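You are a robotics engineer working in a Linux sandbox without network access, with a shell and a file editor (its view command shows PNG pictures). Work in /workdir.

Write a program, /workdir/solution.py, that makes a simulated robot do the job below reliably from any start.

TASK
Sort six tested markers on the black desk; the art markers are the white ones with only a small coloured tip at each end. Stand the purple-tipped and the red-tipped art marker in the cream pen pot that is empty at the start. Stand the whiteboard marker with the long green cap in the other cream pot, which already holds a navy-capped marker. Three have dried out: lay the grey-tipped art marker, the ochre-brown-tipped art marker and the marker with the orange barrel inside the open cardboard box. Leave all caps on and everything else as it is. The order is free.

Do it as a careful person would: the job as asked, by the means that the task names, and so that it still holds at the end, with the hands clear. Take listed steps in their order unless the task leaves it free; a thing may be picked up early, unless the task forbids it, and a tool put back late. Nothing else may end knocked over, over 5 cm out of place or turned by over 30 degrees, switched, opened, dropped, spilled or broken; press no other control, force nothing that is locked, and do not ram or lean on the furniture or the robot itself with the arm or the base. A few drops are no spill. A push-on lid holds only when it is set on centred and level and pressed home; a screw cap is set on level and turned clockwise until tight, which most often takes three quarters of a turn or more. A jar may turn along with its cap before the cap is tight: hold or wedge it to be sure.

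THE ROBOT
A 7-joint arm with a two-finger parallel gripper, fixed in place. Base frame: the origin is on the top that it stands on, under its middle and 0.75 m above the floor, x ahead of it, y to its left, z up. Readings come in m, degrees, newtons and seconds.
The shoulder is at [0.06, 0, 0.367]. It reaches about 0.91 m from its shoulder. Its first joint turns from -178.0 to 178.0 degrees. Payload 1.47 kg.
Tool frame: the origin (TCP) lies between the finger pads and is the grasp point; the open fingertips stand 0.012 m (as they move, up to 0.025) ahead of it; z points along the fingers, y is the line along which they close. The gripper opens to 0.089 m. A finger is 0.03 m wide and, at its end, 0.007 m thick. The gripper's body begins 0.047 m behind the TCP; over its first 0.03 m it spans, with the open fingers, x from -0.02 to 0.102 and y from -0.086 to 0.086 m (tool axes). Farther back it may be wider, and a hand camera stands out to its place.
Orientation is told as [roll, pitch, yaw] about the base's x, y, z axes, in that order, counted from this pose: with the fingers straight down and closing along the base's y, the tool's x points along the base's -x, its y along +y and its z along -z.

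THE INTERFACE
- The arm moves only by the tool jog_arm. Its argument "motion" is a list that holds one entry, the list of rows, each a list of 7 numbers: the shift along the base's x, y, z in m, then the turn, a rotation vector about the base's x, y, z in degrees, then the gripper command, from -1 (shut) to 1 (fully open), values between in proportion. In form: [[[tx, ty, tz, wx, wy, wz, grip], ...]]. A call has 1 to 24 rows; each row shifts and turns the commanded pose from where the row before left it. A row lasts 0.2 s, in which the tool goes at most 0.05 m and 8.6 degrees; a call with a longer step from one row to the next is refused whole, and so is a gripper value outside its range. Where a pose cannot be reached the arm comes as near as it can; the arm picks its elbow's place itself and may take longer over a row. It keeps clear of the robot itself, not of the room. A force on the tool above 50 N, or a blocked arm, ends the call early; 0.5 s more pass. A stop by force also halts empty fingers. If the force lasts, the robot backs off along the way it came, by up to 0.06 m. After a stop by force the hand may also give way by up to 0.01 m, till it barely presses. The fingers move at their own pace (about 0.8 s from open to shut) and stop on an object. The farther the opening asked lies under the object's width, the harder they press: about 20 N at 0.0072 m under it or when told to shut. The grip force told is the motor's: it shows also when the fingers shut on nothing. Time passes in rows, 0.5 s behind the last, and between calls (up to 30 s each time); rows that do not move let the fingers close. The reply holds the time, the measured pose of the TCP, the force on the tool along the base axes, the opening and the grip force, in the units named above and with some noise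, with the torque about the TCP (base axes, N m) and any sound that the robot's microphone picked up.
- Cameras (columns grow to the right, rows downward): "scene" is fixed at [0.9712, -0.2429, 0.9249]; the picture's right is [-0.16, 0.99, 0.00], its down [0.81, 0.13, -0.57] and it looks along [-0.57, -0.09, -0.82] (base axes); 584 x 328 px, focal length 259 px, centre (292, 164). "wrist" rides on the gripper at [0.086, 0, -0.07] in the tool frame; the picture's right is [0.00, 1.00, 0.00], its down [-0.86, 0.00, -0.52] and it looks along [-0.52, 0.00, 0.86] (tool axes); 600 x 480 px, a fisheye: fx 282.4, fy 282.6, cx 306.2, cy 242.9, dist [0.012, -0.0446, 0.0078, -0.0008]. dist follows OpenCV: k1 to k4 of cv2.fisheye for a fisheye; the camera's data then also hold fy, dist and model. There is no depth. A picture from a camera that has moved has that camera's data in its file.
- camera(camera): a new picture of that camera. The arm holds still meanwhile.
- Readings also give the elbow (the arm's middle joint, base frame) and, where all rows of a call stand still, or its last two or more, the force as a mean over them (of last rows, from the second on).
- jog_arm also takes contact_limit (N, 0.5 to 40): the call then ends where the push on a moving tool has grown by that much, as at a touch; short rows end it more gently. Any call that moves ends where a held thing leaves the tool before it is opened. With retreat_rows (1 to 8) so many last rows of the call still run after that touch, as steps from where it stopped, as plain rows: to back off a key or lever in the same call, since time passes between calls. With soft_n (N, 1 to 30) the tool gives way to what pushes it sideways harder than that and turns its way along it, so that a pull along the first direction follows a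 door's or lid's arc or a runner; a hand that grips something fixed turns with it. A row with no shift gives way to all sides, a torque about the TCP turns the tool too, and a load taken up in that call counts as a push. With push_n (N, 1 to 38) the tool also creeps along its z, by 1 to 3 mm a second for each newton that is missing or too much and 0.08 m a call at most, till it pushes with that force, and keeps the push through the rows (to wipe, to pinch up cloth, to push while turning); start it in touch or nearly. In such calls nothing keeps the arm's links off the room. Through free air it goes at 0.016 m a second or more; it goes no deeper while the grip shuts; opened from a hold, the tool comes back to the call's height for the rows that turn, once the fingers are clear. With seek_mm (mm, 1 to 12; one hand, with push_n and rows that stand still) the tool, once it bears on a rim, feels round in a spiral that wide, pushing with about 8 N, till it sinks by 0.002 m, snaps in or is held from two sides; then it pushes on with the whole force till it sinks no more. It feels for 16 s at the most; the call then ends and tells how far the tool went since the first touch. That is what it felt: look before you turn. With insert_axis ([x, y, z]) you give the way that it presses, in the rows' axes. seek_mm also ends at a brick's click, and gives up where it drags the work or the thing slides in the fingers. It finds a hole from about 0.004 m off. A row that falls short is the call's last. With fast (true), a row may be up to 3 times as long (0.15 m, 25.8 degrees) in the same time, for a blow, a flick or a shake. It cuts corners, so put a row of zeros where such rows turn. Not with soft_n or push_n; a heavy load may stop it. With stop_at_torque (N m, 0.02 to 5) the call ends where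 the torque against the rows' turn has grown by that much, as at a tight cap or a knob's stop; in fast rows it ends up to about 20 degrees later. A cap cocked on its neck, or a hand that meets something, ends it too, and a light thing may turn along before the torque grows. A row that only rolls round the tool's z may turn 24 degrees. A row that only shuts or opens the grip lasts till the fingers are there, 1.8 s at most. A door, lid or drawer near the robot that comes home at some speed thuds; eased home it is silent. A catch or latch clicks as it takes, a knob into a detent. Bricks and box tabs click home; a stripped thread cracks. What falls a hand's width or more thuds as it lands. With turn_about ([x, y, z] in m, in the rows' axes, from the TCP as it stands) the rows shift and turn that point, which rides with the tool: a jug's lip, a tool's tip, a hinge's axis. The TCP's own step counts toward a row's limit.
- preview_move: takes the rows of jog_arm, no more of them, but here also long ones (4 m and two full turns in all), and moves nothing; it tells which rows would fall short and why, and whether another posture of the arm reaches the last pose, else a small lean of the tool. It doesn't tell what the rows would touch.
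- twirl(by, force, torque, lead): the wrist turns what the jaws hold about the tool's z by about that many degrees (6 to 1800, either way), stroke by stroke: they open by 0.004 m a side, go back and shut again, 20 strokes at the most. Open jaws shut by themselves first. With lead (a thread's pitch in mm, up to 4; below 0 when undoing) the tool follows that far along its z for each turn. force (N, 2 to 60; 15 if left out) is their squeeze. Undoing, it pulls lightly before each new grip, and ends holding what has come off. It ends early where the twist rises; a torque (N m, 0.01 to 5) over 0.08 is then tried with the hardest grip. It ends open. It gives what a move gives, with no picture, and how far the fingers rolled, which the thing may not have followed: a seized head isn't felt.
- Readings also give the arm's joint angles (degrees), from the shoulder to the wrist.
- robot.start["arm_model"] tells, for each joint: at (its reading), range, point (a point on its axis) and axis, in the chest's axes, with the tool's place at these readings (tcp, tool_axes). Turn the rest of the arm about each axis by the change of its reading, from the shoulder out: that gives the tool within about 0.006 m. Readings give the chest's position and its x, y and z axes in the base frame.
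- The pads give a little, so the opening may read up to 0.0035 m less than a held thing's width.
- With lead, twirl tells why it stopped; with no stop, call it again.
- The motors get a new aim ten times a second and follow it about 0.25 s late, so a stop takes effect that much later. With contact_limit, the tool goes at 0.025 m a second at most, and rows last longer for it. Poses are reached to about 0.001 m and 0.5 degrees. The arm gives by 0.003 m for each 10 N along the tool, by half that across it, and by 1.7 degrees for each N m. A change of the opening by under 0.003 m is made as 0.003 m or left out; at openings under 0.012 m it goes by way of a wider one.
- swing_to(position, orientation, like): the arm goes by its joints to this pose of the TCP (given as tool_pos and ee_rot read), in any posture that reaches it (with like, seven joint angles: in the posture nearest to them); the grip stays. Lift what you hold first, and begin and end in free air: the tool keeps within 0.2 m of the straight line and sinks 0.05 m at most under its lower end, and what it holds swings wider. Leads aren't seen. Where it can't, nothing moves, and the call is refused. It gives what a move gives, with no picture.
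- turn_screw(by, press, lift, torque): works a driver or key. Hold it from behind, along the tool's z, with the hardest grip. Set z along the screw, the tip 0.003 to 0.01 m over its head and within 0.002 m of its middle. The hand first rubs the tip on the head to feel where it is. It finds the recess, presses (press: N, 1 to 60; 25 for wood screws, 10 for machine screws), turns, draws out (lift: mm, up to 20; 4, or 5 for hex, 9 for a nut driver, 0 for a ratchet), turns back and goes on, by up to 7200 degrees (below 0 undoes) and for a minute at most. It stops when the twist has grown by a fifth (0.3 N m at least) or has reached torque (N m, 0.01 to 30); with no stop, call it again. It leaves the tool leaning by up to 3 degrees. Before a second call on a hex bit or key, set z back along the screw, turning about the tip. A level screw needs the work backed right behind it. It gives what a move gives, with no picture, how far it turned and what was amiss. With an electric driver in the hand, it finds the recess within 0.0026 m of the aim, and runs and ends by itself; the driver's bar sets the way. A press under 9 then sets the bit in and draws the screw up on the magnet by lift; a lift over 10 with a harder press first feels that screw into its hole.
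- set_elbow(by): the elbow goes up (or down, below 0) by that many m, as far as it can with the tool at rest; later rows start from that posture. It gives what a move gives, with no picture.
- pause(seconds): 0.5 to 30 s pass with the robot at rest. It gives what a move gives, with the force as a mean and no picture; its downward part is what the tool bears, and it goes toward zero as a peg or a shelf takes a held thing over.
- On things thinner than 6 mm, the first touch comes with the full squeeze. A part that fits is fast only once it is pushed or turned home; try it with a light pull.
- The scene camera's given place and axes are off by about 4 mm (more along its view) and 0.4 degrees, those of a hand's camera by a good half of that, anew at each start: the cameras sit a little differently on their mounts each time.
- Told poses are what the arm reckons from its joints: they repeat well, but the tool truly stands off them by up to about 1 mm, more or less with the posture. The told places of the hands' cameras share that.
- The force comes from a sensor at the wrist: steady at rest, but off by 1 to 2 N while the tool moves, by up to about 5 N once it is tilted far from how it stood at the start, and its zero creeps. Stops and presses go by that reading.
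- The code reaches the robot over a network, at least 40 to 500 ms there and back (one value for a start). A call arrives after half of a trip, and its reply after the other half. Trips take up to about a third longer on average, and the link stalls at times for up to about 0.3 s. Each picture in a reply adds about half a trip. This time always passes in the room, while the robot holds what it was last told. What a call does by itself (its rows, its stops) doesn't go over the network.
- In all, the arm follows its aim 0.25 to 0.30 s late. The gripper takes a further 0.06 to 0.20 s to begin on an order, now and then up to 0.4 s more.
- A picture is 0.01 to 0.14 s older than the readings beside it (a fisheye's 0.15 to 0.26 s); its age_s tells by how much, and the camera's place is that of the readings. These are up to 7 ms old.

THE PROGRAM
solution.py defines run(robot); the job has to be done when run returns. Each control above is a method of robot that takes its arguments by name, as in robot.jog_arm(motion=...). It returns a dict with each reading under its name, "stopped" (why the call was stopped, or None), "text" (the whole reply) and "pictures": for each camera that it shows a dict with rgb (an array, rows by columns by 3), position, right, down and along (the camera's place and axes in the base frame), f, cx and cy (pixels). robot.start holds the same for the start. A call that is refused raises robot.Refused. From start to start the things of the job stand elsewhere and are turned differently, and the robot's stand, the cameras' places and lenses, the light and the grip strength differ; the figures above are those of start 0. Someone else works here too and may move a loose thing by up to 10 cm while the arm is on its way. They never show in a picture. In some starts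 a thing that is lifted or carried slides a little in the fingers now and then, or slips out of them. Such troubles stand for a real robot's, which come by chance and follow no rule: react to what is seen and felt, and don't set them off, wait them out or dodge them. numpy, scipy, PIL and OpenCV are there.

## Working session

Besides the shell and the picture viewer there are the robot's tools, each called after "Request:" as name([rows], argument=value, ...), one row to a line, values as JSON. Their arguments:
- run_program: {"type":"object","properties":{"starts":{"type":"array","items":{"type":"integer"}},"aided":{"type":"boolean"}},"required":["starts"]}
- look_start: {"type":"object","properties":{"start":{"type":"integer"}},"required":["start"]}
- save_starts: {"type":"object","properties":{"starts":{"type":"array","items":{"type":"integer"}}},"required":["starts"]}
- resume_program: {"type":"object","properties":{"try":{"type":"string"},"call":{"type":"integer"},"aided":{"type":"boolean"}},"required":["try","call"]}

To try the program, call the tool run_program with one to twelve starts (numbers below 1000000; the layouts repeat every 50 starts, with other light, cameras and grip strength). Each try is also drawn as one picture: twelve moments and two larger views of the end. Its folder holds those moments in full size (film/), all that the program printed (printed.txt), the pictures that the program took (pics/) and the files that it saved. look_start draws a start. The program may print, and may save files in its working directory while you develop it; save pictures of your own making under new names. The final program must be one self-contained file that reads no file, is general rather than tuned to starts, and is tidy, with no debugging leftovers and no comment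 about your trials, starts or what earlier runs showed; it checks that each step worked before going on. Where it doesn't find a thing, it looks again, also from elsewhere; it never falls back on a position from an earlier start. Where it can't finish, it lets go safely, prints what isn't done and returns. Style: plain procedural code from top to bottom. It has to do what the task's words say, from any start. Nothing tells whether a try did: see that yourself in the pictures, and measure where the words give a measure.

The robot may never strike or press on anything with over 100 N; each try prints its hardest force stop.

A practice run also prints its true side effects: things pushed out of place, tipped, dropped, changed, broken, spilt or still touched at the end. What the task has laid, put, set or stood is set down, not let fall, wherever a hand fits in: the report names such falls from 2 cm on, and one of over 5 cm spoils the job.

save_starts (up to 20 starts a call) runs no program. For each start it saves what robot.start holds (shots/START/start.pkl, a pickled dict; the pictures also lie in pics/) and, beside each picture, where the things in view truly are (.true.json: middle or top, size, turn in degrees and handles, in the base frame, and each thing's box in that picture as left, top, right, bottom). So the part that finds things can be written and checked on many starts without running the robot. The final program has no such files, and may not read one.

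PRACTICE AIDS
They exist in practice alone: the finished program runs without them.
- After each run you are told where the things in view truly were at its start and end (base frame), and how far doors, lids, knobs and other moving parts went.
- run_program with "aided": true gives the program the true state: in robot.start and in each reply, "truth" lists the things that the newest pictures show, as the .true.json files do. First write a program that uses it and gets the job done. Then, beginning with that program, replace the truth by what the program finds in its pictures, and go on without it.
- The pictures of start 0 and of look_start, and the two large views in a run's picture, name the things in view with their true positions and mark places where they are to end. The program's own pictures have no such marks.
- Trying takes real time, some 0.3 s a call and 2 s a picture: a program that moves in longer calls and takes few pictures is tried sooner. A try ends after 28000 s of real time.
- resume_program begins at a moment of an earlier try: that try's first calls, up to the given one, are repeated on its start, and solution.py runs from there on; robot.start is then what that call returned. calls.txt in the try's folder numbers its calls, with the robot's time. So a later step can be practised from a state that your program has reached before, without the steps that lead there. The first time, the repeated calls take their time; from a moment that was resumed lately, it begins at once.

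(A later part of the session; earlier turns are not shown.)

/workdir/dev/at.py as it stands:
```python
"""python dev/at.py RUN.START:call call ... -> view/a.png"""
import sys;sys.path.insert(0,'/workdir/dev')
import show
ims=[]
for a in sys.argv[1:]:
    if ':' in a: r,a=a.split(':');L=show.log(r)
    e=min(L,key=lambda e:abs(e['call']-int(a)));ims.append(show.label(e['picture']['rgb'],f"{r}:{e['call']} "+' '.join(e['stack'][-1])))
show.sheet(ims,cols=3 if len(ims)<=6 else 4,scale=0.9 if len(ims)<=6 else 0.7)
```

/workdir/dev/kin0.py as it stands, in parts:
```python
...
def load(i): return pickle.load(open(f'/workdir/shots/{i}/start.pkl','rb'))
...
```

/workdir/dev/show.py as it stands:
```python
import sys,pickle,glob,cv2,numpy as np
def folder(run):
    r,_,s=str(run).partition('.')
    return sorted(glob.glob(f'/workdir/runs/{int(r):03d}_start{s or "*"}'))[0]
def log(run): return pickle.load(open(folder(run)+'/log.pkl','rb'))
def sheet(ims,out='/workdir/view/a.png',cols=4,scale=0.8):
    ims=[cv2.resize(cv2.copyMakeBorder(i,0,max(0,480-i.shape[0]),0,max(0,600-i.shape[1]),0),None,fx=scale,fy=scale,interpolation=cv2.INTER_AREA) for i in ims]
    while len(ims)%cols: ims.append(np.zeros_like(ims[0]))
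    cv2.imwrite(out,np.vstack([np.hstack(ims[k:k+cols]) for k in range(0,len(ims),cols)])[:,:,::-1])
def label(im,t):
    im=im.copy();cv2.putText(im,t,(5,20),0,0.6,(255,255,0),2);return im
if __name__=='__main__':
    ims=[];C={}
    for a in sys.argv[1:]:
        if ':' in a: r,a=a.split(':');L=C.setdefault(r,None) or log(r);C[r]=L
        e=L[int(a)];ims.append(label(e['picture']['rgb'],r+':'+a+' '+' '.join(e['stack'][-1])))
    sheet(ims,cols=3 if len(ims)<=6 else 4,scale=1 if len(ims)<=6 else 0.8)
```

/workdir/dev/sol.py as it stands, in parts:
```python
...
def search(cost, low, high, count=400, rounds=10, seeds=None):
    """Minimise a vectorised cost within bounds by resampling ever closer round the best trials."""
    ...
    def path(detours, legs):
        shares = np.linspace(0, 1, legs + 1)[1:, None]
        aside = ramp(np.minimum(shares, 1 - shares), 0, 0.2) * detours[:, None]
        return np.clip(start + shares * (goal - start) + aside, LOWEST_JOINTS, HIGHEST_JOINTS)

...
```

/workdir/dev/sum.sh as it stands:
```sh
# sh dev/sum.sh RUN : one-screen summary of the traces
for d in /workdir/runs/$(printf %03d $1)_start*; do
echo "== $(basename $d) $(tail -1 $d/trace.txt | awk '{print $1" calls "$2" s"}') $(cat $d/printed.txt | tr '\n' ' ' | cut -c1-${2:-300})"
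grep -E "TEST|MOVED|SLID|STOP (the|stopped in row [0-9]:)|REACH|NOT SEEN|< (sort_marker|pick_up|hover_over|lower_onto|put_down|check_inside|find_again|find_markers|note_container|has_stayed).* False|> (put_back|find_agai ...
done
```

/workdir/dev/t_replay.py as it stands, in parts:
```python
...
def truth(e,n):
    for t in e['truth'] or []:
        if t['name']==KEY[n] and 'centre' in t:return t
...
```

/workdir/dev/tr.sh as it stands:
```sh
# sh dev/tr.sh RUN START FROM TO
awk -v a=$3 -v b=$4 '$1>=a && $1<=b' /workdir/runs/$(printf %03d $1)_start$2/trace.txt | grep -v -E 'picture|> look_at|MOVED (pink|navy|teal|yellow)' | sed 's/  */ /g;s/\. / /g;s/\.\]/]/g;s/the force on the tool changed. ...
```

Request:
run_program(starts=[150,151,152,155,161,163,177,153], aided=true)

```text
start 150: the program ran to its end; ended at 482 s after 258 calls; force stops 0; side effects: none; picture: runs/015_start150/film.png
truly, at the start (base frame, m): purple-tipped art marker middle [0.431, -0.332, 0.007], turned -45.0 degrees; front pen pot middle [0.707, -0.436, 0.057], turned 76.0 degrees; green-capped Fernsteep whiteboard marker middle [0.504, -0.387, 0.008], turned -45.0 degrees; back pen pot middle [0.767, -0.233, 0.057], turned -25.0 degrees; brown-tipped art marker middle [0.53, -0.488, 0.007], turned -45.0 degrees; cardboard box top [0.207, -0.161, 0.003], turned 41.0 degrees; orange permanent marker middle [0.384, -0.267, 0.008], turned -45.0 degrees; grey-tipped art marker middle [0.58, -0.537, 0.007], turned -45.0 degrees; red-tipped art marker middle [0.375, -0.46, 0.007], turned 45.0 degrees; cardboard box middle [0.207, -0.161, 0.023], turned 41.0 degrees; marker cap middle [0.427, -0.224, 0.008], turned -45.0 degrees; paper sheet middle [0.514, -0.12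, 0.001], its own corners [[0.334, -0.089, 0.0], [0.545, -0.299, 0.002], [0.693, -0.15, 0.002], [0.482, 0.059, 0.001]], 100% lying open; spare paper sheet middle [0.513, -0.124, 0.0], its own corners [[0.334, -0.09, 0.0], [0.541, -0.304, 0.0], [0.692, -0.158, 0.0], [0.485, 0.056, 0.0]], 100% lying open; chisel end cap middle [0.521, 0.044, 0.007], turned 139.0 degrees; chisel end cap middle [0.533, 0.033, 0.007], turned 139.0 degrees; chisel end cap middle [0.556, 0.011, 0.007], turned 138.0 degrees
truly, at the end (base frame, m): purple-tipped art marker middle [0.716, -0.448, 0.079], turned -146.0 degrees; front pen pot middle [0.707, -0.436, 0.057], turned 76.0 degrees; green-capped Fernsteep whiteboard marker middle [0.755, -0.253, 0.063], turned 8.0 degrees; back pen pot middle [0.768, -0.233, 0.057], turned -25.0 degrees; brown-tipped art marker middle [0.219, -0.178, 0.011], turned -51.0 degrees; cardboard box top [0.21, -0.164, 0.003], turned 39.0 degrees; orange permanent marker middle [0.189, -0.137, 0.012], turned -50.0 degrees; grey-tipped art marker middle [0.2, -0.151, 0.011], turned -50.0 degrees; red-tipped art marker middle [0.699, -0.423, 0.079], turned -128.0 degrees; fine end cap middle [0.266, -0.14, 0.011], turned -51.0 degrees; chisel end cap middle [0.246, -0.113, 0.011], turned 130.0 degrees; cardboard box middle [0.21, -0.164, 0.023], turned 39.0 degrees; marker cap middle [0.235, -0.098, 0.012], turned -50.0 degrees; chisel end cap middle [0.173, -0.216, 0.011], turned 129.0 degrees; fine end cap middle [0.154, -0.19, 0.011], turned -50.0 degrees; spare paper sheet middle [0.513, -0.124, 0.0], its own corners [[0.334, -0.09, 0.0], [0.541, -0.304, 0.0], [0.692, -0.158, 0.0], [0.485, 0.056, 0.0]], 100% lying open
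cpu 51 real 467

start 151: the program ran to its end; ended at 463 s after 227 calls; force stops 0; side effects: none; picture: runs/015_start151/film.png
truly, at the start (base frame, m): purple-tipped art marker middle [0.54, 0.07, 0.007], turned 0.0 degrees; front pen pot middle [0.807, 0.238, 0.057], turned 161.0 degrees; green-capped Fernsteep whiteboard marker middle [0.63, 0.082, 0.008], turned 0.0 degrees; back pen pot middle [0.707, 0.378, 0.057], turned 20.0 degrees; brown-tipped art marker middle [0.72, 0.03, 0.007], turned 0.0 degrees; cardboard box top [0.288, 0.007, 0.003], turned -161.0 degrees; orange permanent marker middle [0.46, 0.082, 0.008], turned 0.0 degrees; grey-tipped art marker middle [0.79, 0.03, 0.007], turned 0.0 degrees; red-tipped art marker middle [0.59, -0.06, 0.007], turned 90.0 degrees
truly, at the end (base frame, m): purple-tipped art marker middle [0.833, 0.24, 0.078], turned -77.0 degrees; front pen pot middle [0.807, 0.238, 0.057], turned 161.0 degrees; green-capped Fernsteep whiteboard marker middle [0.693, 0.383, 0.065], turned 3.0 degrees; back pen pot middle [0.707, 0.378, 0.057], turned 20.0 degrees; brown-tipped art marker middle [0.3, -0.029, 0.011], turned -74.0 degrees; cardboard box top [0.29, 0.003, 0.003], turned -163.0 degrees; orange permanent marker middle [0.283, 0.031, 0.012], turned -70.0 degrees; grey-tipped art marker middle [0.294, 0.003, 0.011], turned 107.0 degrees; red-tipped art marker middle [0.792, 0.243, 0.079], turned -78.0 degrees; marker cap middle [0.341, 0.051, 0.012], turned -70.0 degrees; chisel end cap middle [0.351, 0.021, 0.011], turned -73.0 degrees; cardboard box middle [0.29, 0.003, 0.023], turned -163.0 degrees; fine end cap middle [0.358, -0.012, 0.011], turned -74.0 degrees; fine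 end cap middle [0.236, -0.014, 0.011], turned 107.0 degrees; chisel end cap middle [0.242, -0.045, 0.011], turned 106.0 degrees; spare paper sheet middle [0.45, 0.275, 0.0], its own corners [[0.3, 0.173, 0.0], [0.597, 0.168, 0.0], [0.601, 0.378, 0.0], [0.304, 0.383, 0.0]], 100% lying open
cpu 45 real 458

start 152: the program ran to its end; ended at 584 s after 341 calls; force stops 0; side effects: none; picture: runs/015_start152/film.png
truly, at the start (base frame, m): purple-tipped art marker middle [0.64, 0.07, 0.007], turned 0.0 degrees; front pen pot middle [0.86, 0.247, 0.057], turned 159.0 degrees; green-capped Fernsteep whiteboard marker middle [0.73, 0.082, 0.008], turned 0.0 degrees; back pen pot middle [0.807, 0.378, 0.057], turned 20.0 degrees; brown-tipped art marker middle [0.82, 0.03, 0.007], turned 0.0 degrees; cardboard box top [0.283, 0.102, 0.003], turned 137.0 degrees; orange permanent marker middle [0.56, 0.082, 0.008], turned 0.0 degrees; grey-tipped art marker middle [0.89, 0.03, 0.007], turned 0.0 degrees; red-tipped art marker middle [0.69, -0.06, 0.007], turned 90.0 degrees; cardboard box middle [0.283, 0.102, 0.023], turned 137.0 degrees; chisel end cap middle [0.438, 0.4, 0.007], turned -176.0 degrees; chisel end cap middle [0.454, 0.4, 0.007], turned -176.0 degrees; black-capped Inkwold whiteboard marker middle [0.367, 0.446, 0.008], turned 4.0 degrees; navy-capped Dolmiska whiteboard marker middle [0.385, 0.448, 0.008], turned 4.0 degrees; chisel end cap middle [0.486, 0.401, 0.007], turned -177.0 degrees
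truly, at the end (base frame, m): purple-tipped art marker middle [0.873, 0.245, 0.079], turned -82.0 degrees; front pen pot middle [0.86, 0.247, 0.057], turned 159.0 degrees; green-capped Fernsteep whiteboard marker middle [0.808, 0.378, 0.074], turned 127.0 degrees; back pen pot middle [0.807, 0.378, 0.057], turned 20.0 degrees; brown-tipped art marker middle [0.299, 0.114, 0.011], turned -131.0 degrees; cardboard box top [0.283, 0.102, 0.003], turned 137.0 degrees; orange permanent marker middle [0.271, 0.082, 0.012], turned 45.0 degrees; grey-tipped art marker middle [0.279, 0.096, 0.011], turned 45.0 degrees; red-tipped art marker middle [0.849, 0.241, 0.079], turned -42.0 degrees; chisel end cap middle [0.322, 0.054, 0.011], turned -135.0 degrees; fine end cap middle [0.344, 0.074, 0.011], turned -131.0 degrees; cardboard box middle [0.283, 0.102, 0.023], turned 137.0 degrees; marker cap middle [0.228, 0.125, 0.012], turned 45.0 degrees; chisel end cap middle [0.253, 0.153, 0.011], turned 49.0 degrees; fine end cap middle [0.236, 0.138, 0.011], turned 45.0 degrees; spare paper sheet middle [0.549, 0.275, 0.0], its own corners [[0.398, 0.175, 0.0], [0.695, 0.166, 0.0], [0.7, 0.376, 0.0], [0.404, 0.384, 0.0]], 100% lying open
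cpu 68 real 591

start 155: the program ran to its end; ended at 435 s after 231 calls; force stops 0; side effects: none; picture: runs/015_start155/film.png
truly, at the start (base frame, m): purple-tipped art marker middle [0.54, 0.07, 0.007], turned 0.0 degrees; front pen pot middle [0.781, 0.21, 0.057], turned 140.0 degrees; green-capped Fernsteep whiteboard marker middle [0.63, 0.082, 0.008], turned 0.0 degrees; back pen pot middle [0.707, 0.378, 0.057], turned 20.0 degrees; brown-tipped art marker middle [0.72, 0.03, 0.007], turned 0.0 degrees; cardboard box top [0.319, 0.026, 0.003], turned 75.0 degrees; orange permanent marker middle [0.46, 0.082, 0.008], turned 0.0 degrees; grey-tipped art marker middle [0.79, 0.03, 0.007], turned 0.0 degrees; red-tipped art marker middle [0.59, -0.06, 0.007], turned 90.0 degrees; chisel end cap middle [0.354, 0.4, 0.007], turned -176.0 degrees; chisel end cap middle [0.338, 0.4, 0.007], turned -176.0 degrees; chisel end cap middle [0.386, 0.401, 0.007], turned -177.0 degrees; chisel end cap middle [0.402, 0.401, 0.007], turned -178.0 degrees; chisel end cap middle [0.418, 0.401, 0.007], turned -178.0 degrees; yellow-tipped art marker middle [0.349, 0.46, 0.007], turned 4.0 degrees; green-tipped art marker middle [0.382, 0.461, 0.007], turned 3.0 degrees
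truly, at the end (base frame, m): purple-tipped art marker middle [0.793, 0.222, 0.079], turned -68.0 degrees; front pen pot middle [0.781, 0.21, 0.057], turned 140.0 degrees; green-capped Fernsteep whiteboard marker middle [0.692, 0.383, 0.065], turned 5.0 degrees; back pen pot middle [0.707, 0.378, 0.057], turned 20.0 degrees; brown-tipped art marker middle [0.339, 0.023, 0.012], turned -18.0 degrees; cardboard box top [0.322, 0.025, 0.003], turned 73.0 degrees; orange permanent marker middle [0.29, 0.031, 0.012], turned -18.0 degrees; grey-tipped art marker middle [0.314, 0.027, 0.011], turned -18.0 degrees; red-tipped art marker middle [0.772, 0.199, 0.079], turned -70.0 degrees; fine end cap middle [0.358, 0.08, 0.012], turned -18.0 degrees; fine end cap middle [0.333, 0.084, 0.011], turned -18.0 degrees; marker cap middle [0.309, 0.089, 0.012], turned -18.0 degrees; cardboard box middle [0.322, 0.025, 0.023], turned 73.0 degrees; chisel end cap middle [0.32, -0.034, 0.012], turned 162.0 degrees; chisel end cap middle [0.295, -0.03, 0.011], turned 162.0 degrees; spare paper sheet middle [0.45, 0.275, 0.0], its own corners [[0.3, 0.173, 0.0], [0.597, 0.168, 0.0], [0.601, 0.378, 0.0], [0.304, 0.383, 0.0]], 100% lying open
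cpu 49 real 453

start 161: the program ran to its end; ended at 483 s after 229 calls; force stops 0; side effects: none; picture: runs/015_start161/film.png
truly, at the start (base frame, m): purple-tipped art marker middle [0.51, 0.23, 0.007], turned 180.0 degrees; front pen pot middle [0.291, 0.073, 0.057], turned 49.0 degrees; green-capped Fernsteep whiteboard marker middle [0.42, 0.217, 0.008], turned 180.0 degrees; back pen pot middle [0.342, -0.078, 0.057], turned -160.0 degrees; brown-tipped art marker middle [0.33, 0.27, 0.007], turned 180.0 degrees; cardboard box top [0.81, 0.29, 0.003], turned 4.0 degrees; orange permanent marker middle [0.59, 0.217, 0.008], turned 180.0 degrees; grey-tipped art marker middle [0.26, 0.27, 0.007], turned 180.0 degrees; red-tipped art marker middle [0.46, 0.36, 0.007], turned -90.0 degrees; marker cap middle [0.319, -0.103, 0.118], turned 180.0 degrees; navy-capped Dolmiska whiteboard marker middle [0.327, -0.078, 0.066], turned 180.0 degrees; marker cap middle [0.42, 0.164, 0.008], turned 180.0 degrees; fine end cap middle [0.51, 0.17, 0.007], turned 180.0 degrees; marker cap middle [0.59, 0.157, 0.008], turned 180.0 degrees
truly, at the end (base frame, m): purple-tipped art marker middle [0.281, 0.048, 0.079], turned -78.0 degrees; front pen pot middle [0.291, 0.073, 0.057], turned 49.0 degrees; green-capped Fernsteep whiteboard marker middle [0.341, -0.062, 0.062], turned 45.0 degrees; back pen pot middle [0.342, -0.078, 0.057], turned -160.0 degrees; brown-tipped art marker middle [0.813, 0.261, 0.011], turned -89.0 degrees; cardboard box top [0.81, 0.289, 0.003], turned 4.0 degrees; orange permanent marker middle [0.809, 0.323, 0.012], turned -90.0 degrees; grey-tipped art marker middle [0.814, 0.295, 0.011], turned -89.0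 degrees; red-tipped art marker middle [0.298, 0.096, 0.078], turned 158.0 degrees; fine end cap middle [0.306, 0.112, 0.135], turned 158.0 degrees; chisel end cap middle [0.277, 0.036, 0.138], turned 102.0 degrees; marker cap middle [0.32, -0.055, 0.11], turned 45.0 degrees; marker cap middle [0.318, -0.103, 0.118], turned -179.0 degrees; navy-capped Dolmiska whiteboard marker middle [0.326, -0.078, 0.066], turned -179.0 degrees; chisel end cap middle [0.289, 0.081, 0.02], turned -22.0 degrees; fine end cap middle [0.285, 0.061, 0.02], turned -78.0 degrees
cpu 45 real 490

start 163: the program ran to its end; ended at 475 s after 254 calls; force stops 10, the hardest at 51 N; side effects: none; picture: runs/015_start163/film.png
truly, at the start (base frame, m): purple-tipped art marker middle [0.51, 0.28, 0.007], turned 180.0 degrees; front pen pot middle [0.292, 0.13, 0.057], turned -151.0 degrees; green-capped Fernsteep whiteboard marker middle [0.42, 0.268, 0.008], turned -180.0 degrees; back pen pot middle [0.343, -0.028, 0.057], turned -160.0 degrees; brown-tipped art marker middle [0.33, 0.32, 0.007], turned 180.0 degrees; cardboard box top [0.791, 0.349, 0.003], turned 137.0 degrees; orange permanent marker middle [0.59, 0.268, 0.008], turned 180.0 degrees; grey-tipped art marker middle [0.26, 0.32, 0.007], turned 180.0 degrees; red-tipped art marker middle [0.46, 0.41, 0.007], turned -90.0 degrees; fine end cap middle [0.33, 0.26, 0.007], turned 180.0 degrees; marker cap middle [0.42, 0.214, 0.008], turned 180.0 degrees; chisel end cap middle [0.33, 0.38, 0.007], turned 0.0 degrees; chisel end cap middle [0.4, 0.41, 0.007], turned 90.0 degrees; chisel end cap middle [0.51, 0.34, 0.007], turned 0.0 degrees; fine end cap middle [0.26, 0.26, 0.007], turned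 180.0 degrees; fine end cap middle [0.51, 0.22, 0.007], turned 180.0 degrees
truly, at the end (base frame, m): purple-tipped art marker middle [0.266, 0.119, 0.078], turned -60.0 degrees; front pen pot middle [0.289, 0.126, 0.057], turned -152.0 degrees; green-capped Fernsteep whiteboard marker middle [0.215, -0.225, 0.008], turned -110.0 degrees; back pen pot middle [0.342, -0.027, 0.057], turned -160.0 degrees; brown-tipped art marker middle [0.777, 0.338, 0.011], turned -134.0 degrees; cardboard box top [0.789, 0.348, 0.003], turned 137.0 degrees; orange permanent marker middle [0.801, 0.365, 0.012], turned -132.0 degrees; grey-tipped art marker middle [0.789, 0.35, 0.011], turned -135.0 degrees; red-tipped art marker middle [0.279, 0.104, 0.077], turned -151.0 degrees; marker cap middle [0.319, -0.053, 0.118], turned 180.0 degrees; marker cap middle [0.165, -0.207, 0.008], turned -110.0 degrees; navy-capped Dolmiska whiteboard marker middle [0.327, -0.028, 0.066], turned 180.0 degrees; marker cap middle [0.455, -0.155, 0.009], turned -179.0 degrees; marker cap middle [0.451, -0.296, 0.009], turned 89.0 degrees; marker cap middle [0.468, -0.263, 0.008], turned 90.0 degrees; marker cap middle [0.473, -0.15, 0.009], turned -179.0 degrees
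Not done: the green marker was not seen in the navy pot.
cpu 59 real 486

start 177: the program ran to its end; ended at 563 s after 375 calls; force stops 0; side effects: art grey on the floor; art grey/cap on the floor; art grey/rear cap on the floor; picture: runs/015_start177/film.png
truly, at the start (base frame, m): purple-tipped art marker middle [0.333, 0.431, 0.007], turned 45.0 degrees; front pen pot middle [0.418, 0.709, 0.057], turned 163.0 degrees; green-capped Fernsteep whiteboard marker middle [0.387, 0.504, 0.008], turned 45.0 degrees; back pen pot middle [0.233, 0.767, 0.057], turned 65.0 degrees; brown-tipped art marker middle [0.488, 0.53, 0.007], turned 45.0 degrees; cardboard box top [0.222, 0.184, 0.003], turned 159.0 degrees; orange permanent marker middle [0.267, 0.384, 0.008], turned 45.0 degrees; grey-tipped art marker middle [0.538, 0.58, 0.007], turned 45.0 degrees; red-tipped art marker middle [0.46, 0.375, 0.007], turned 135.0 degrees; cardboard box middle [0.222, 0.184, 0.023], turned 159.0 degrees; marker cap middle [0.224, 0.426, 0.008], turned 45.0 degrees; chisel end cap middle [0.375, 0.389, 0.007], turned -135.0 degrees; fine end cap middle [0.417, 0.332, 0.007], turned 135.0 degrees; fine end cap middle [0.29, 0.474, 0.007], turned 45.0 degrees; spare paper sheet middle [0.124, 0.513, 0.0], its own corners [[0.09, 0.334, 0.0], [0.304, 0.541, 0.0], [0.158, 0.692, 0.0], [-0.056, 0.486, 0.0]], 100% lying open; paper sheet middle [0.12, 0.513, 0.001], its own corners [[0.09, 0.334, 0.0], [0.299, 0.545, 0.002], [0.151, 0.693, 0.002], [-0.059, 0.482, 0.001]], 100% lying open
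truly, at the end (base frame, m): purple-tipped art marker middle [0.425, 0.722, 0.079], turned -20.0 degrees; front pen pot middle [0.418, 0.709, 0.057], turned 163.0 degrees; green-capped Fernsteep whiteboard marker middle [0.221, 0.762, 0.065], turned 37.0 degrees; back pen pot middle [0.233, 0.767, 0.057], turned 65.0 degrees; brown-tipped art marker middle [0.232, 0.227, 0.011], turned 69.0 degrees; cardboard box top [0.222, 0.185, 0.003], turned 159.0 degrees; orange permanent marker middle [0.225, 0.201, 0.012], turned -109.0 degrees; grey-tipped art marker middle [0.589, 0.045, -0.743], turned -89.0 degrees; red-tipped art marker middle [0.41, 0.695, 0.079], turned -21.0 degrees; fine end cap middle [0.41, 0.695, 0.14], turned -21.0 degrees; fine end cap middle [0.425, 0.722, 0.14], turned -20.0 degrees; chisel end cap middle [0.425, 0.722, 0.019], turned 160.0 degrees; fine end cap middle [0.288, 0.205, 0.011], turned 69.0 degrees; marker cap middle [0.282, 0.181, 0.012], turned -109.0 degrees; marker cap middle [0.221, 0.762, 0.118], turned 37.0 degrees; spare paper sheet middle [0.124, 0.513, 0.0], its own corners [[0.09, 0.334, 0.0], [0.304, 0.541, 0.0], [0.158, 0.692, 0.0], [-0.056, 0.486, 0.0]], 100% lying open
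Not done: the grey marker was not seen in the box.
cpu 58 real 601

start 153: the program ran to its end; ended at 477 s after 268 calls; force stops 0; side effects: none; picture: runs/015_start153/film.png
truly, at the start (base frame, m): purple-tipped art marker middle [0.64, 0.07, 0.007], turned 0.0 degrees; front pen pot middle [0.899, 0.233, 0.057], turned 24.0 degrees; green-capped Fernsteep whiteboard marker middle [0.73, 0.082, 0.008], turned 0.0 degrees; back pen pot middle [0.807, 0.378, 0.057], turned 20.0 degrees; brown-tipped art marker middle [0.82, 0.03, 0.007], turned 0.0 degrees; cardboard box top [0.223, 0.092, 0.003], turned -53.0 degrees; orange permanent marker middle [0.56, 0.082, 0.008], turned 0.0 degrees; grey-tipped art marker middle [0.89, 0.03, 0.007], turned 0.0 degrees; red-tipped art marker middle [0.69, -0.06, 0.007], turned 90.0 degrees; marker cap middle [0.56, 0.143, 0.008], turned 0.0 degrees; fine end cap middle [0.64, 0.13, 0.007], turned 0.0 degrees; chisel end cap middle [0.64, 0.01, 0.007], turned 180.0 degrees; spare paper sheet middle [0.55, 0.275, 0.0], its own corners [[0.4, 0.173, 0.0], [0.697, 0.168, 0.0], [0.701, 0.378, 0.0], [0.404, 0.383, 0.0]], 100% lying open; paper sheet middle [0.548, 0.278, 0.001], its own corners [[0.4, 0.173, 0.0], [0.697, 0.174, 0.002], [0.696, 0.383, 0.002], [0.399, 0.383, 0.001]], 100% lying open; fine end cap middle [0.63, -0.06, 0.007], turned 90.0 degrees; cardboard box middle [0.223, 0.092, 0.023], turned -53.0 degrees
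truly, at the end (base frame, m): purple-tipped art marker middle [0.901, 0.233, 0.079], turned -83.0 degrees; front pen pot middle [0.899, 0.233, 0.057], turned 24.0 degrees; green-capped Fernsteep whiteboard marker middle [0.81, 0.368, 0.068], turned 85.0 degrees; back pen pot middle [0.804, 0.376, 0.057], turned 21.0 degrees; brown-tipped art marker middle [0.209, 0.082, 0.011], turned 38.0 degrees; cardboard box top [0.223, 0.092, 0.003], turned -53.0 degrees; orange permanent marker middle [0.194, 0.069, 0.012], turned -141.0 degrees; grey-tipped art marker middle [0.224, 0.089, 0.011], turned -141.0 degrees; red-tipped art marker middle [0.885, 0.251, 0.079], turned -92.0 degrees; fine end cap middle [0.262, 0.043, 0.011], turned -141.0 degrees; cardboard box middle [0.223, 0.092, 0.023], turned -53.0 degrees; fine end cap middle [0.246, 0.034, 0.011], turned 38.0 degrees; marker cap middle [0.232, 0.021, 0.012], turned -141.0 degrees; chisel end cap middle [0.186, 0.136, 0.011], turned 39.0 degrees; chisel end cap middle [0.172, 0.129, 0.011], turned -142.0 degrees; paper sheet middle [0.548, 0.278, 0.001], its own corners [[0.4, 0.173, 0.0], [0.697, 0.174, 0.002], [0.696, 0.383, 0.002], [0.399, 0.383, 0.001]], 100% lying open
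cpu 53 real 496
```

```bash
cd /workdir && sh dev/sum.sh 15 300 0; grep -h -E "TESTDROP|< find_again" runs/015*/trace.txt | sed 's/  */ /g' | head -70
```

```text
== 015_start150 252 calls 481.4 s cpu 51 real 467 
== 015_start151 225 calls 462.6 s cpu 45 real 458 
== 015_start152 333 calls 584.0 s cpu 68 real 591 
== 015_start153 264 calls 477.2 s cpu 53 real 496 
== 015_start155 229 calls 435.1 s cpu 49 real 453 
== 015_start161 229 calls 482.1 s cpu 45 real 490 
== 015_start163 250 calls 474.7 s Not done: the green marker was not seen in the navy pot. cpu 59 real 486 
== 015_start177 373 calls 562.5 s Not done: the grey marker was not seen in the box. cpu 58 real 601 
134 252.2 TESTDROP green [ 0.762 -0.264 0.301]
148 274.7 < find_again green True 
158 296.7 TESTDROP brown [ 0.563 -0.489 0.154]
162 305.1 < find_again brown True 
218 414.7 TESTDROP grey [ 0.485 -0.473 0.153]
222 423.4 < find_again grey True 
166 342.4 TESTDROP brown [ 0.295 -0.035 0.131]
179 364.6 < find_again brown True 
 92 153.7 TESTDROP red [ 0.641 -0.057 0.154]
 96 162.5 < find_again red True 
142 250.2 TESTDROP green [0.783 0.273 0.242]
180 294.8 < find_again green True 
238 403.8 TESTDROP brown [0.657 0.09 0.208]
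244 415.7 < find_again brown True 
297 520.5 TESTDROP grey [0.641 0.052 0.204]
304 533.4 < find_again grey True 
137 238.8 TESTDROP green [0.837 0.353 0.302]
151 258.6 < find_again green True 
178 314.4 TESTDROP brown [0.341 0.056 0.218]
184 323.9 < find_again brown True 
153 292.2 TESTDROP brown [0.701 0.073 0.154]
157 301.4 < find_again brown True 
169 347.1 < find_again grey True 
122 215.4 TESTDROP green [ 0.311 -0.106 0.321]
128 227.8 < find_again green True 
137 245.3 < find_again green True 
179 328.2 TESTDROP red [0.28 0.201 0.315]
185 338.4 < find_again red True 
226 421.1 < find_again green True 
232 434.4 < find_again green True 
238 448.0 < find_again green True 
244 461.6 < find_again green True 
250 474.7 < find_again green True 
209 379.6 TESTDROP grey [0.355 0.19 0.251]
264 443.0 < find_again grey False 
321 505.9 < find_again grey False 
373 562.5 < find_again grey False 
```

```bash
cd /workdir && sh dev/tr.sh 15 163 122 140 | grep -v "note_marker [bogpr][rue][oad].* True" | cut -c1-170; grep -m3 "STOP" runs/015_start163/trace.txt | cut -c1-250;  grep "STOP" runs/015_start163/trace.txt | grep -v "changed by" | sed 's/  */ /g' | cut -c1-200; python dev/at.py 15.163:124 127 133 136 224 228
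```

```text
122 215.4 TESTDROP green [ 0.311 -0.106 0.321]
122 215.4 swing [ 0.311 -0.106 0.321] [ -19 -17 -0 134 -4 87 -125] w 0.0000 STOP the held thing left the tool (test)
124 223.0 < note_container navy pot True 0.69 ERR mm [-1.3 -0.8]
124 223.0 < standing_in navy ([[0.334, -0.002, 0.006], [0.314, -0.059, 0.135]], 0.960) 
124 223.0 < note_contents navy pot None navy 
124 223.0 < put_down navy pot False 
124 223.0 > put_back
124 223.0 < put_back None 
124 223.0 < sort_marker green False 
124 223.0 > find_again green
124 223.0 > find_markers
125 223.0 jog [ 0.311 -0.106 0.321] [ -19 -17 -0 134 -4 87 -125] w 0.0888 F [-0.3 0.2 0.3] 
126 225.0 swing [ 0.344 -0.109 0.257] [ -17 -9 -7 137 3 74 -160] w 0.0888 
128 227.8 < note_marker green True 0.87 ERR mm [-2.1 -0.1 0 ] yaw 0.4 tilt 90/90
128 227.8 < find_markers True 
128 227.8 < find_again green True 
128 227.8 > sort_marker green
128 227.8 < plan_grip green navy pot (-1, [0.471, 0.016], 2.748) 
128 227.8 > pick_up green
128 227.8 > hover_over green
129 227.8 jog [ 0.344 -0.109 0.257] [ -17 -9 -7 137 3 74 -160] w 0.0316 F [-0.4 0.1 0.2] 
130 231.9 swing [ 0.33 -0.144 0.228] [-23 -4 -6 138 1 70 -80] w 0.0316 
131 234.4 swing [ 0.31 -0.178 0.202] [-26 -0 -8 138 -3 66 1] w 0.0316 
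132 236.8 swing [ 0.294 -0.196 0.174] [-12 4 -21 140 -10 62 85] w 0.0316 
133 239.2 swing [ 0.288 -0.206 0.172] [-12 4 -23 140 -11 61 99] w 0.0316 OFF [ 3 -4 7 0 -3 2 -62] STOP the force on the tool passed its limit at 50 N 
133 240.6 < hover_over green False 
133 240.6 < pick_up green False 
133 240.6 < sort_marker green False 
133 240.6 > find_again green
133 240.6 > find_markers
134 240.6 jog [ 0.289 -0.206 0.173] [-12 4 -23 140 -10 61 98] w 0.0888 F [-0.1 0.1 0.2] 
135 242.0 swing [ 0.284 -0.219 0.242] [-22 -7 -14 138 -15 70 148] w 0.0888 STOP the force on the tool passed its limit at 50 N (the readings are from 
137 245.3 < note_marker green True 0.87 ERR mm [-1.5 -1 0 ] yaw 0.0 tilt 90/90
137 245.3 < find_markers True 
137 245.3 < find_again green True 
137 245.3 > sort_marker purple
137 245.3 < plan_grip purple empty pot (-1, [0.679, 0.024], 0.073) 
137 245.3 > pick_up purple
137 245.3 > hover_over purple
138 245.3 jog [ 0.283 -0.22 0.24 ] [-22 -6 -14 138 -14 70 148] w 0.0324 F [-0.4 -0.1 0.3] 
139 249.4 swing [ 0.52 -0.033 0.233] [ 15 24 -10 103 -18 79 146] w 0.0324 
140 251.0 swing [0.508 0.337 0.155] [ 51 54 -6 68 -21 88 143] w 0.0324 
 30  44.2    jog [0.59  0.281 0.028] [ 35.  56.  -4.  83. -11.  50. 131.] w 0.0324 F [-0.3 -0.1  0.5] STOP stopped in row 15: the force on the tool changed by as much as was asked; the commanded po 
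 45  69.3     jog [0.784 0.364 0.036] [29. 86. -5. 37. -2. 29. 77.] w 0.0156 F [-0.1 -0.5  0.3] STOP stopped in row 24: the force on the tool changed by as much as was asked; the commanded po 
 59  99.2    jog [0.259 0.326 0.028] [ 65.  31.  -3. 131. -11.  33. 162.] w 0.0316 F [-0.4 -0.2  0.9] STOP stopped in row 15: the force on the tool changed by as much as was asked; the commanded po 
122 215.4 swing [ 0.311 -0.106 0.321] [ -19. -17. -0. 134. -4. 87. -125.] w 0.0000 STOP the held thing left the tool (test)
133 239.2 swing [ 0.288 -0.206 0.172] [-12. 4. -23. 140. -11. 61. 99.] w 0.0316 OFF [ 3. -4. 7. 0. -3. 2. -62.] STOP the force on the tool passed its limit at 50 N (the readings are from after the sto
135 242.0 swing [ 0.284 -0.219 0.242] [-22. -7. -14. 138. -15. 70. 148.] w 0.0888 STOP the force on the tool passed its limit at 50 N (the readings are from after the stop); the
179 328.2 swing [0.28 0.201 0.315] [ 24. -11. 14. 129. 6. 88. 129.] w 0.0000 STOP the held thing left the tool (test)
223 416.4 jog [ 0.25 -0.217 0.142] [-10. 8. -30. 143. -11. 56. 164.] w 0.0864 F [ 1.5 10.9 -4.4] STOP stopped in row 1: the force on the tool passed its limit at 50 N (the readings are from af 
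228 425.2 swing [ 0.274 -0.237 0.21 ] [-24. -1. -17. 138. -12. 66. 162.] w 0.0320 STOP the force on the tool passed its limit at 50 N (the readings are from after the stop); the
230 432.1 swing [ 0.269 -0.216 0.206] [-23. -2. -16. 140. -11. 67. 162.] w 0.0852 OFF [ 22. 6. -15. 4. -4. -5. 3.] STOP the force on the tool passed its limit at 51 N (the readings are from after the 
234 438.5 swing [ 0.253 -0.235 0.16 ] [-14. 6. -29. 141. -10. 59. 163.] w 0.0316 STOP the force on the tool passed its limit at 50 N (the readings are from after the stop); the
236 445.4 swing [ 0.268 -0.218 0.225] [-25. -7. -13. 142. -14. 67. 158.] w 0.0868 STOP the force on the tool passed its limit at 50 N (the readings are from after the stop); the
240 452.1 swing [ 0.257 -0.232 0.16 ] [-13. 6. -29. 140. -9. 59. 161.] w 0.0320 STOP the force on the tool passed its limit at 50 N (the readings are from after the stop); the
242 459.2 swing [ 0.257 -0.213 0.176] [-13. 2. -29. 141. -8. 63. 161.] w 0.0872 OFF [ 32. 11. -26. 6. -0. -10. 1.] STOP the force on the tool passed its limit at 50 N (the readings are from after the 
246 465.6 swing [ 0.258 -0.227 0.165] [-13. 5. -30. 140. -8. 60. 161.] w 0.0320 STOP the arm was blocked; the commanded pose is now the measured one
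248 472.3 swing [ 0.262 -0.217 0.199] [-12. -2. -28. 141. -11. 65. 161.] w 0.0803 OFF [ 14. 5. -14. 6. 1. -8. 3.] STOP the force on the tool passed its limit at 50 N (the readings are from after the s
```

View /workdir/view/a.png

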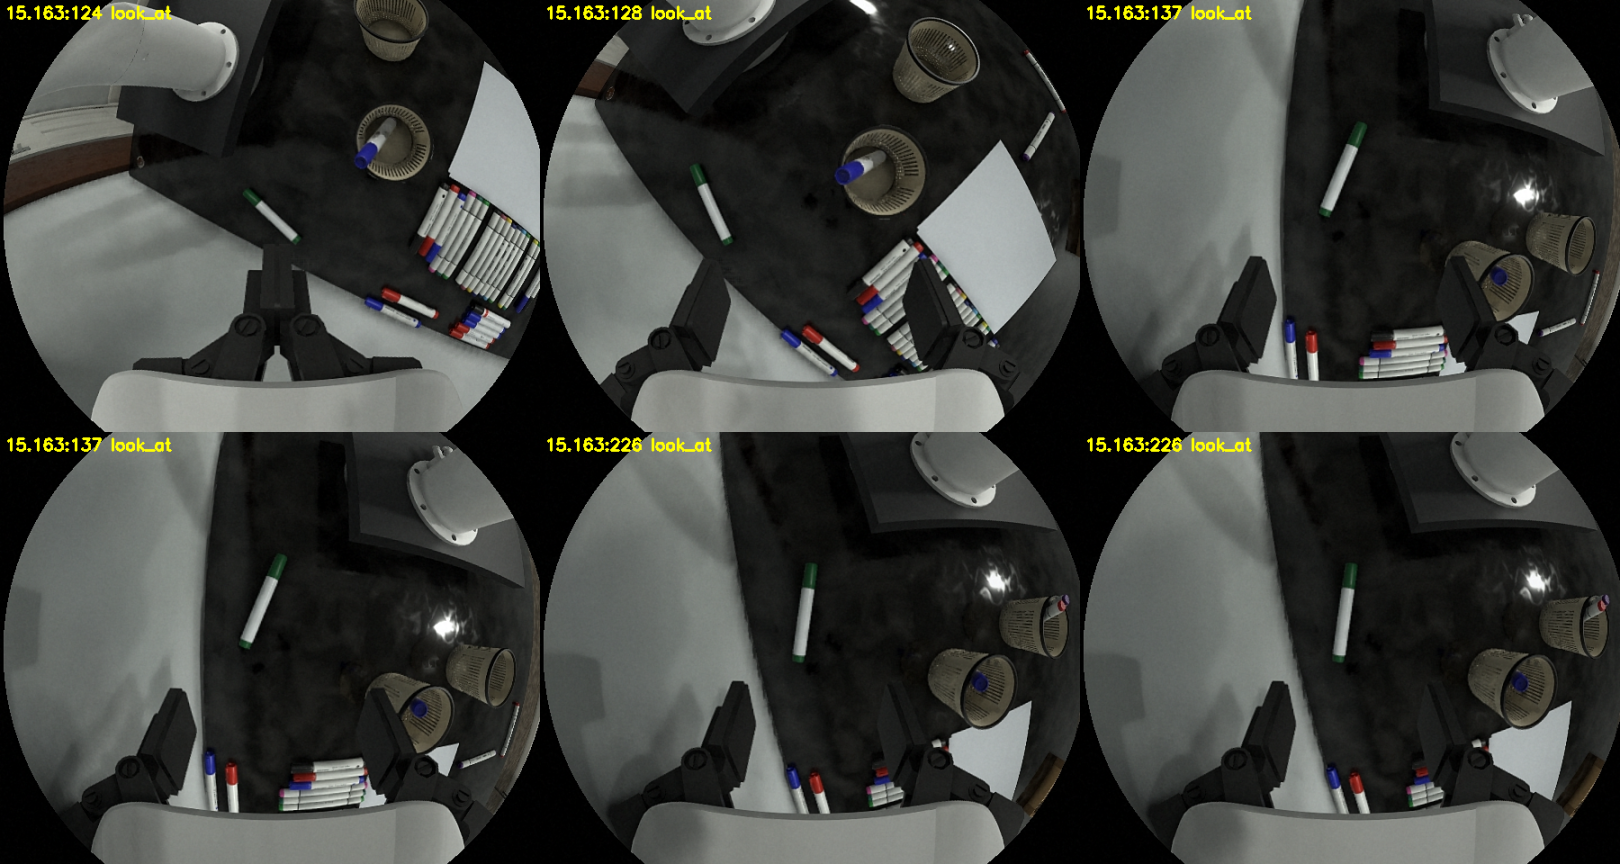

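View /workdir/runs/015_start163/film.png

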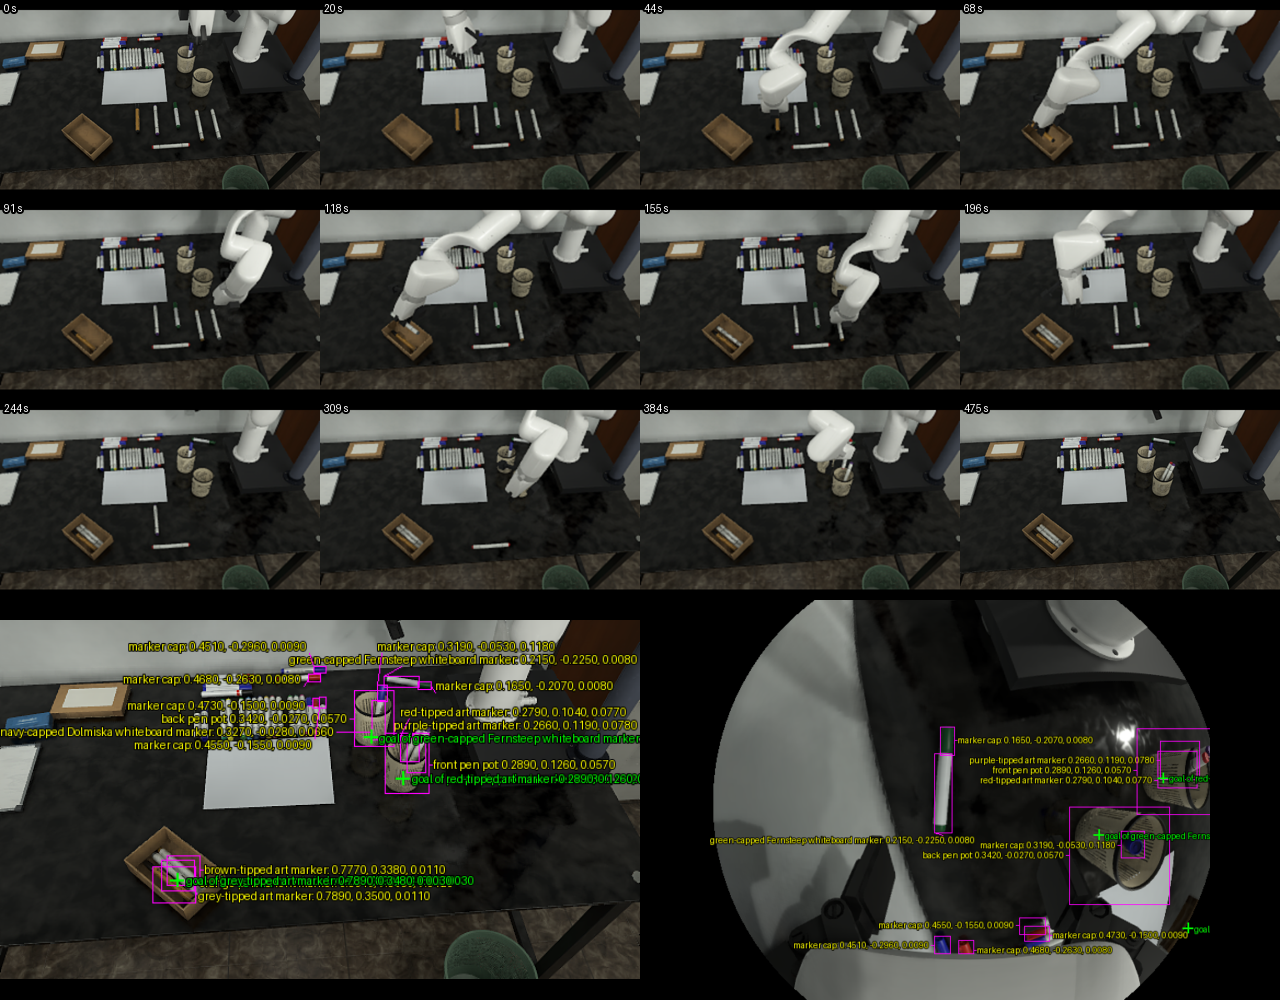

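```bash
cd /workdir && cat > dev/t_drops.py <<'EOF'
import glob,re,sys,pickle,numpy as np
sys.path.insert(0,'/workdir/dev')
from t_replay import truth
for d in sorted(glob.glob('/workdir/runs/%03d_start*'%int(sys.argv[1]))):
    L=pickle.load(open(d+'/log.pkl','rb'));T=open(d+'/trace.txt').read()
    for m in re.finditer(r'(\d+) +[\d.]+ +TESTDROP (\w+) \[(.*)\]',T):
        c=int(m[1]);p=np.array(m[3].split(),float);ts=[t for e in L if e['call']>c and (t:=truth(e,m[2]))]
        nxt=re.search(r'(\d+) +[\d.]+ +< find_again %s (\w+)'%m[2],T[m.end():])
        t=ts[min(1,len(ts)-1)] if ts else None
        print(d[-3:],c,m[2],p,'->',t and (t['centre'],t['tilt'],'%.2f'%np.hypot(*(t['centre'][:2]-p[:2]))),nxt and (int(nxt[1])-c,nxt[2]))
EOF
python dev/t_drops.py 15; sh dev/tr.sh 15 152 142 182 | grep -E "green|check_inside|find_"; sh dev/tr.sh 15 161 0 1; grep -B12 "> find_again grey" runs/015_start153/trace.txt | sed 's/  */ /g' | cut -c1-150; sh dev/tr.sh 15 151 26 34 | grep jog;  sh dev/tr.sh 15 151 56 66 | grep jog; python dev/at.py 15.152:144 148 152 156 180 184
```

```text
150 134 green [ 0.8 -0.3  0.3] -> ([0.755, -0.253, 0.063], 21, '0.01') (14, 'True')
150 158 brown [ 0.6 -0.5  0.2] -> ([0.556, -0.496, 0.007], 90, '0.01') (4, 'True')
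150 218 grey [ 0.5 -0.5  0.2] -> ([0.506, -0.478, 0.007], 90, '0.02') (4, 'True')
151 166 brown [ 0.3 -0.   0.1] -> ([0.299, -0.027, 0.011], 90, '0.01') (13, 'True')
152 92 red [ 0.6 -0.1  0.2] -> ([0.676, -0.057, 0.007], 90, '0.04') (4, 'True')
152 142 green [0.8 0.3 0.2] -> ([0.695, 0.24, 0.008], 91, '0.09') (38, 'True')
152 238 brown [0.7 0.1 0.2] -> ([0.607, 0.071, 0.007], 90, '0.05') (6, 'True')
152 297 grey [0.6 0.1 0.2] -> ([0.628, 0.062, 0.007], 90, '0.02') (7, 'True')
153 137 green [0.8 0.4 0.3] -> ([0.81, 0.368, 0.068], 150, '0.03') (14, 'True')
153 178 brown [0.3 0.1 0.2] -> ([0.314, 0.147, 0.007], 90, '0.09') (6, 'True')
155 153 brown [0.7 0.1 0.2] -> ([0.712, 0.055, 0.008], 90, '0.02') (4, 'True')
163 122 green [ 0.3 -0.1  0.3] -> ([0.215, -0.225, 0.008], 90, '0.15') (6, 'True')
163 179 red [0.3 0.2 0.3] -> ([0.258, 0.355, 0.007], 90, '0.16') (6, 'True')
177 209 grey [0.4 0.2 0.3] -> ([0.589, 0.045, -0.743], 90, '0.28') (55, 'False')
142 250.2 TESTDROP green [0.783 0.273 0.242]
144 255.5 < sort_marker green False 
144 255.5 > find_again green
144 255.5 > find_markers
148 260.0 < note_marker green False 0.36 ERR mm [117.7 53.6 0 ] yaw 65.8 tilt 90/91
151 263.0 < note_marker green False 0.29 ERR mm [117.7 53.6 0 ] yaw 65.8 tilt 90/91
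154 265.9 < note_marker green False 0.40 ERR mm [117.7 53.6 0 ] yaw 65.8 tilt 90/91
154 265.9 < find_markers False 
154 265.9 > check_inside green navy pot
157 269.1 < standing_in green ([[0.818, 0.4, 0.006], [0.839, 0.397, 0.136]], -0.000) 
157 269.1 < note_contents navy pot None navy green NOT SEEN
160 271.7 < standing_in green ([[0.83, 0.392, 0.006], [0.808, 0.341, 0.126]], -0.000) 
160 271.7 < note_contents navy pot None navy green NOT SEEN
163 275.2 < standing_in green ([[0.818, 0.391, 0.006], [0.841, 0.361, 0.132]], -0.000) 
163 275.2 < note_contents navy pot None navy green NOT SEEN
163 275.2 < check_inside green navy pot False 
163 275.2 > find_markers
167 279.8 < note_marker green False 0.64 ERR mm [117.7 53.6 0 ] yaw 65.8 tilt 90/91
170 282.9 < note_marker green False 0.25 ERR mm [117.7 53.6 0 ] yaw 65.8 tilt 90/91
173 285.8 < note_marker green False 0.41 ERR mm [117.7 53.6 0 ] yaw 65.8 tilt 90/91
177 291.0 < note_marker green False 0.48 ERR mm [117.7 53.6 0 ] yaw 65.8 tilt 90/91
180 294.8 < note_marker green True 0.67 ERR mm [ 0.5 -0 0 ] yaw 0.2 tilt 90/91
180 294.8 < find_markers True 
180 294.8 < find_again green True 
180 294.8 > sort_marker green
180 294.8 < plan_grip green navy pot (-1, [0.609, 0.017], 2.228) 
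180 294.8 > pick_up green
180 294.8 > hover_over green
 0 0.0 > find_containers
 26 36.9 jog [0.635 0.038 0.262] [ 8 30 -3 86 -5 72 77] w 0.0324 F [-0.1 0.4 0.1] 
 31 47.2 jog [0.462 0.062 0.07 ] [ 8 23 5 136 -38 30 137] w 0.0324 F [0.7 0.3 0.5] 
 32 53.7 jog [0.463 0.06 0.028] [ 8 31 3 133 -44 25 142] w 0.0324 F [0.4 0.3 1 ] STOP stopped in row 15: 
 33 57.8 jog [0.462 0.06 0.029] [ 8 31 3 134 -44 25 142] w 0.0324 F [0.6 0.3 0.6] 
 34 59.1 jog [0.462 0.06 0.029] [ 8 31 3 134 -44 25 142] w 0.0156 F [0.5 0.3 0.3] 
 58 103.1 jog [0.542 0.123 0.068] [ 42 46 -15 102 -29 58 140] w 0.0320 F [2.1 0.1 0 ] 
 59 109.6 jog [0.543 0.123 0.029] [ 41 52 -15 100 -29 55 141] w 0.0320 F [1.2 0.6 0.9] STOP stopped in row 14: 
 60 113.6 jog [0.542 0.123 0.03 ] [ 41 52 -15 100 -29 55 142] w 0.0320 F [1.8 0.1 0.5] 
 61 114.8 jog [0.542 0.123 0.03 ] [ 41 52 -15 100 -29 55 142] w 0.0148 F [ 1.9 -0.1 0.4] 
 62 116.3 jog [0.541 0.123 0.155] [ 43 35 -17 104 -29 66 136] w 0.0148 F [ 1.6 0.2 -0.1] 
```

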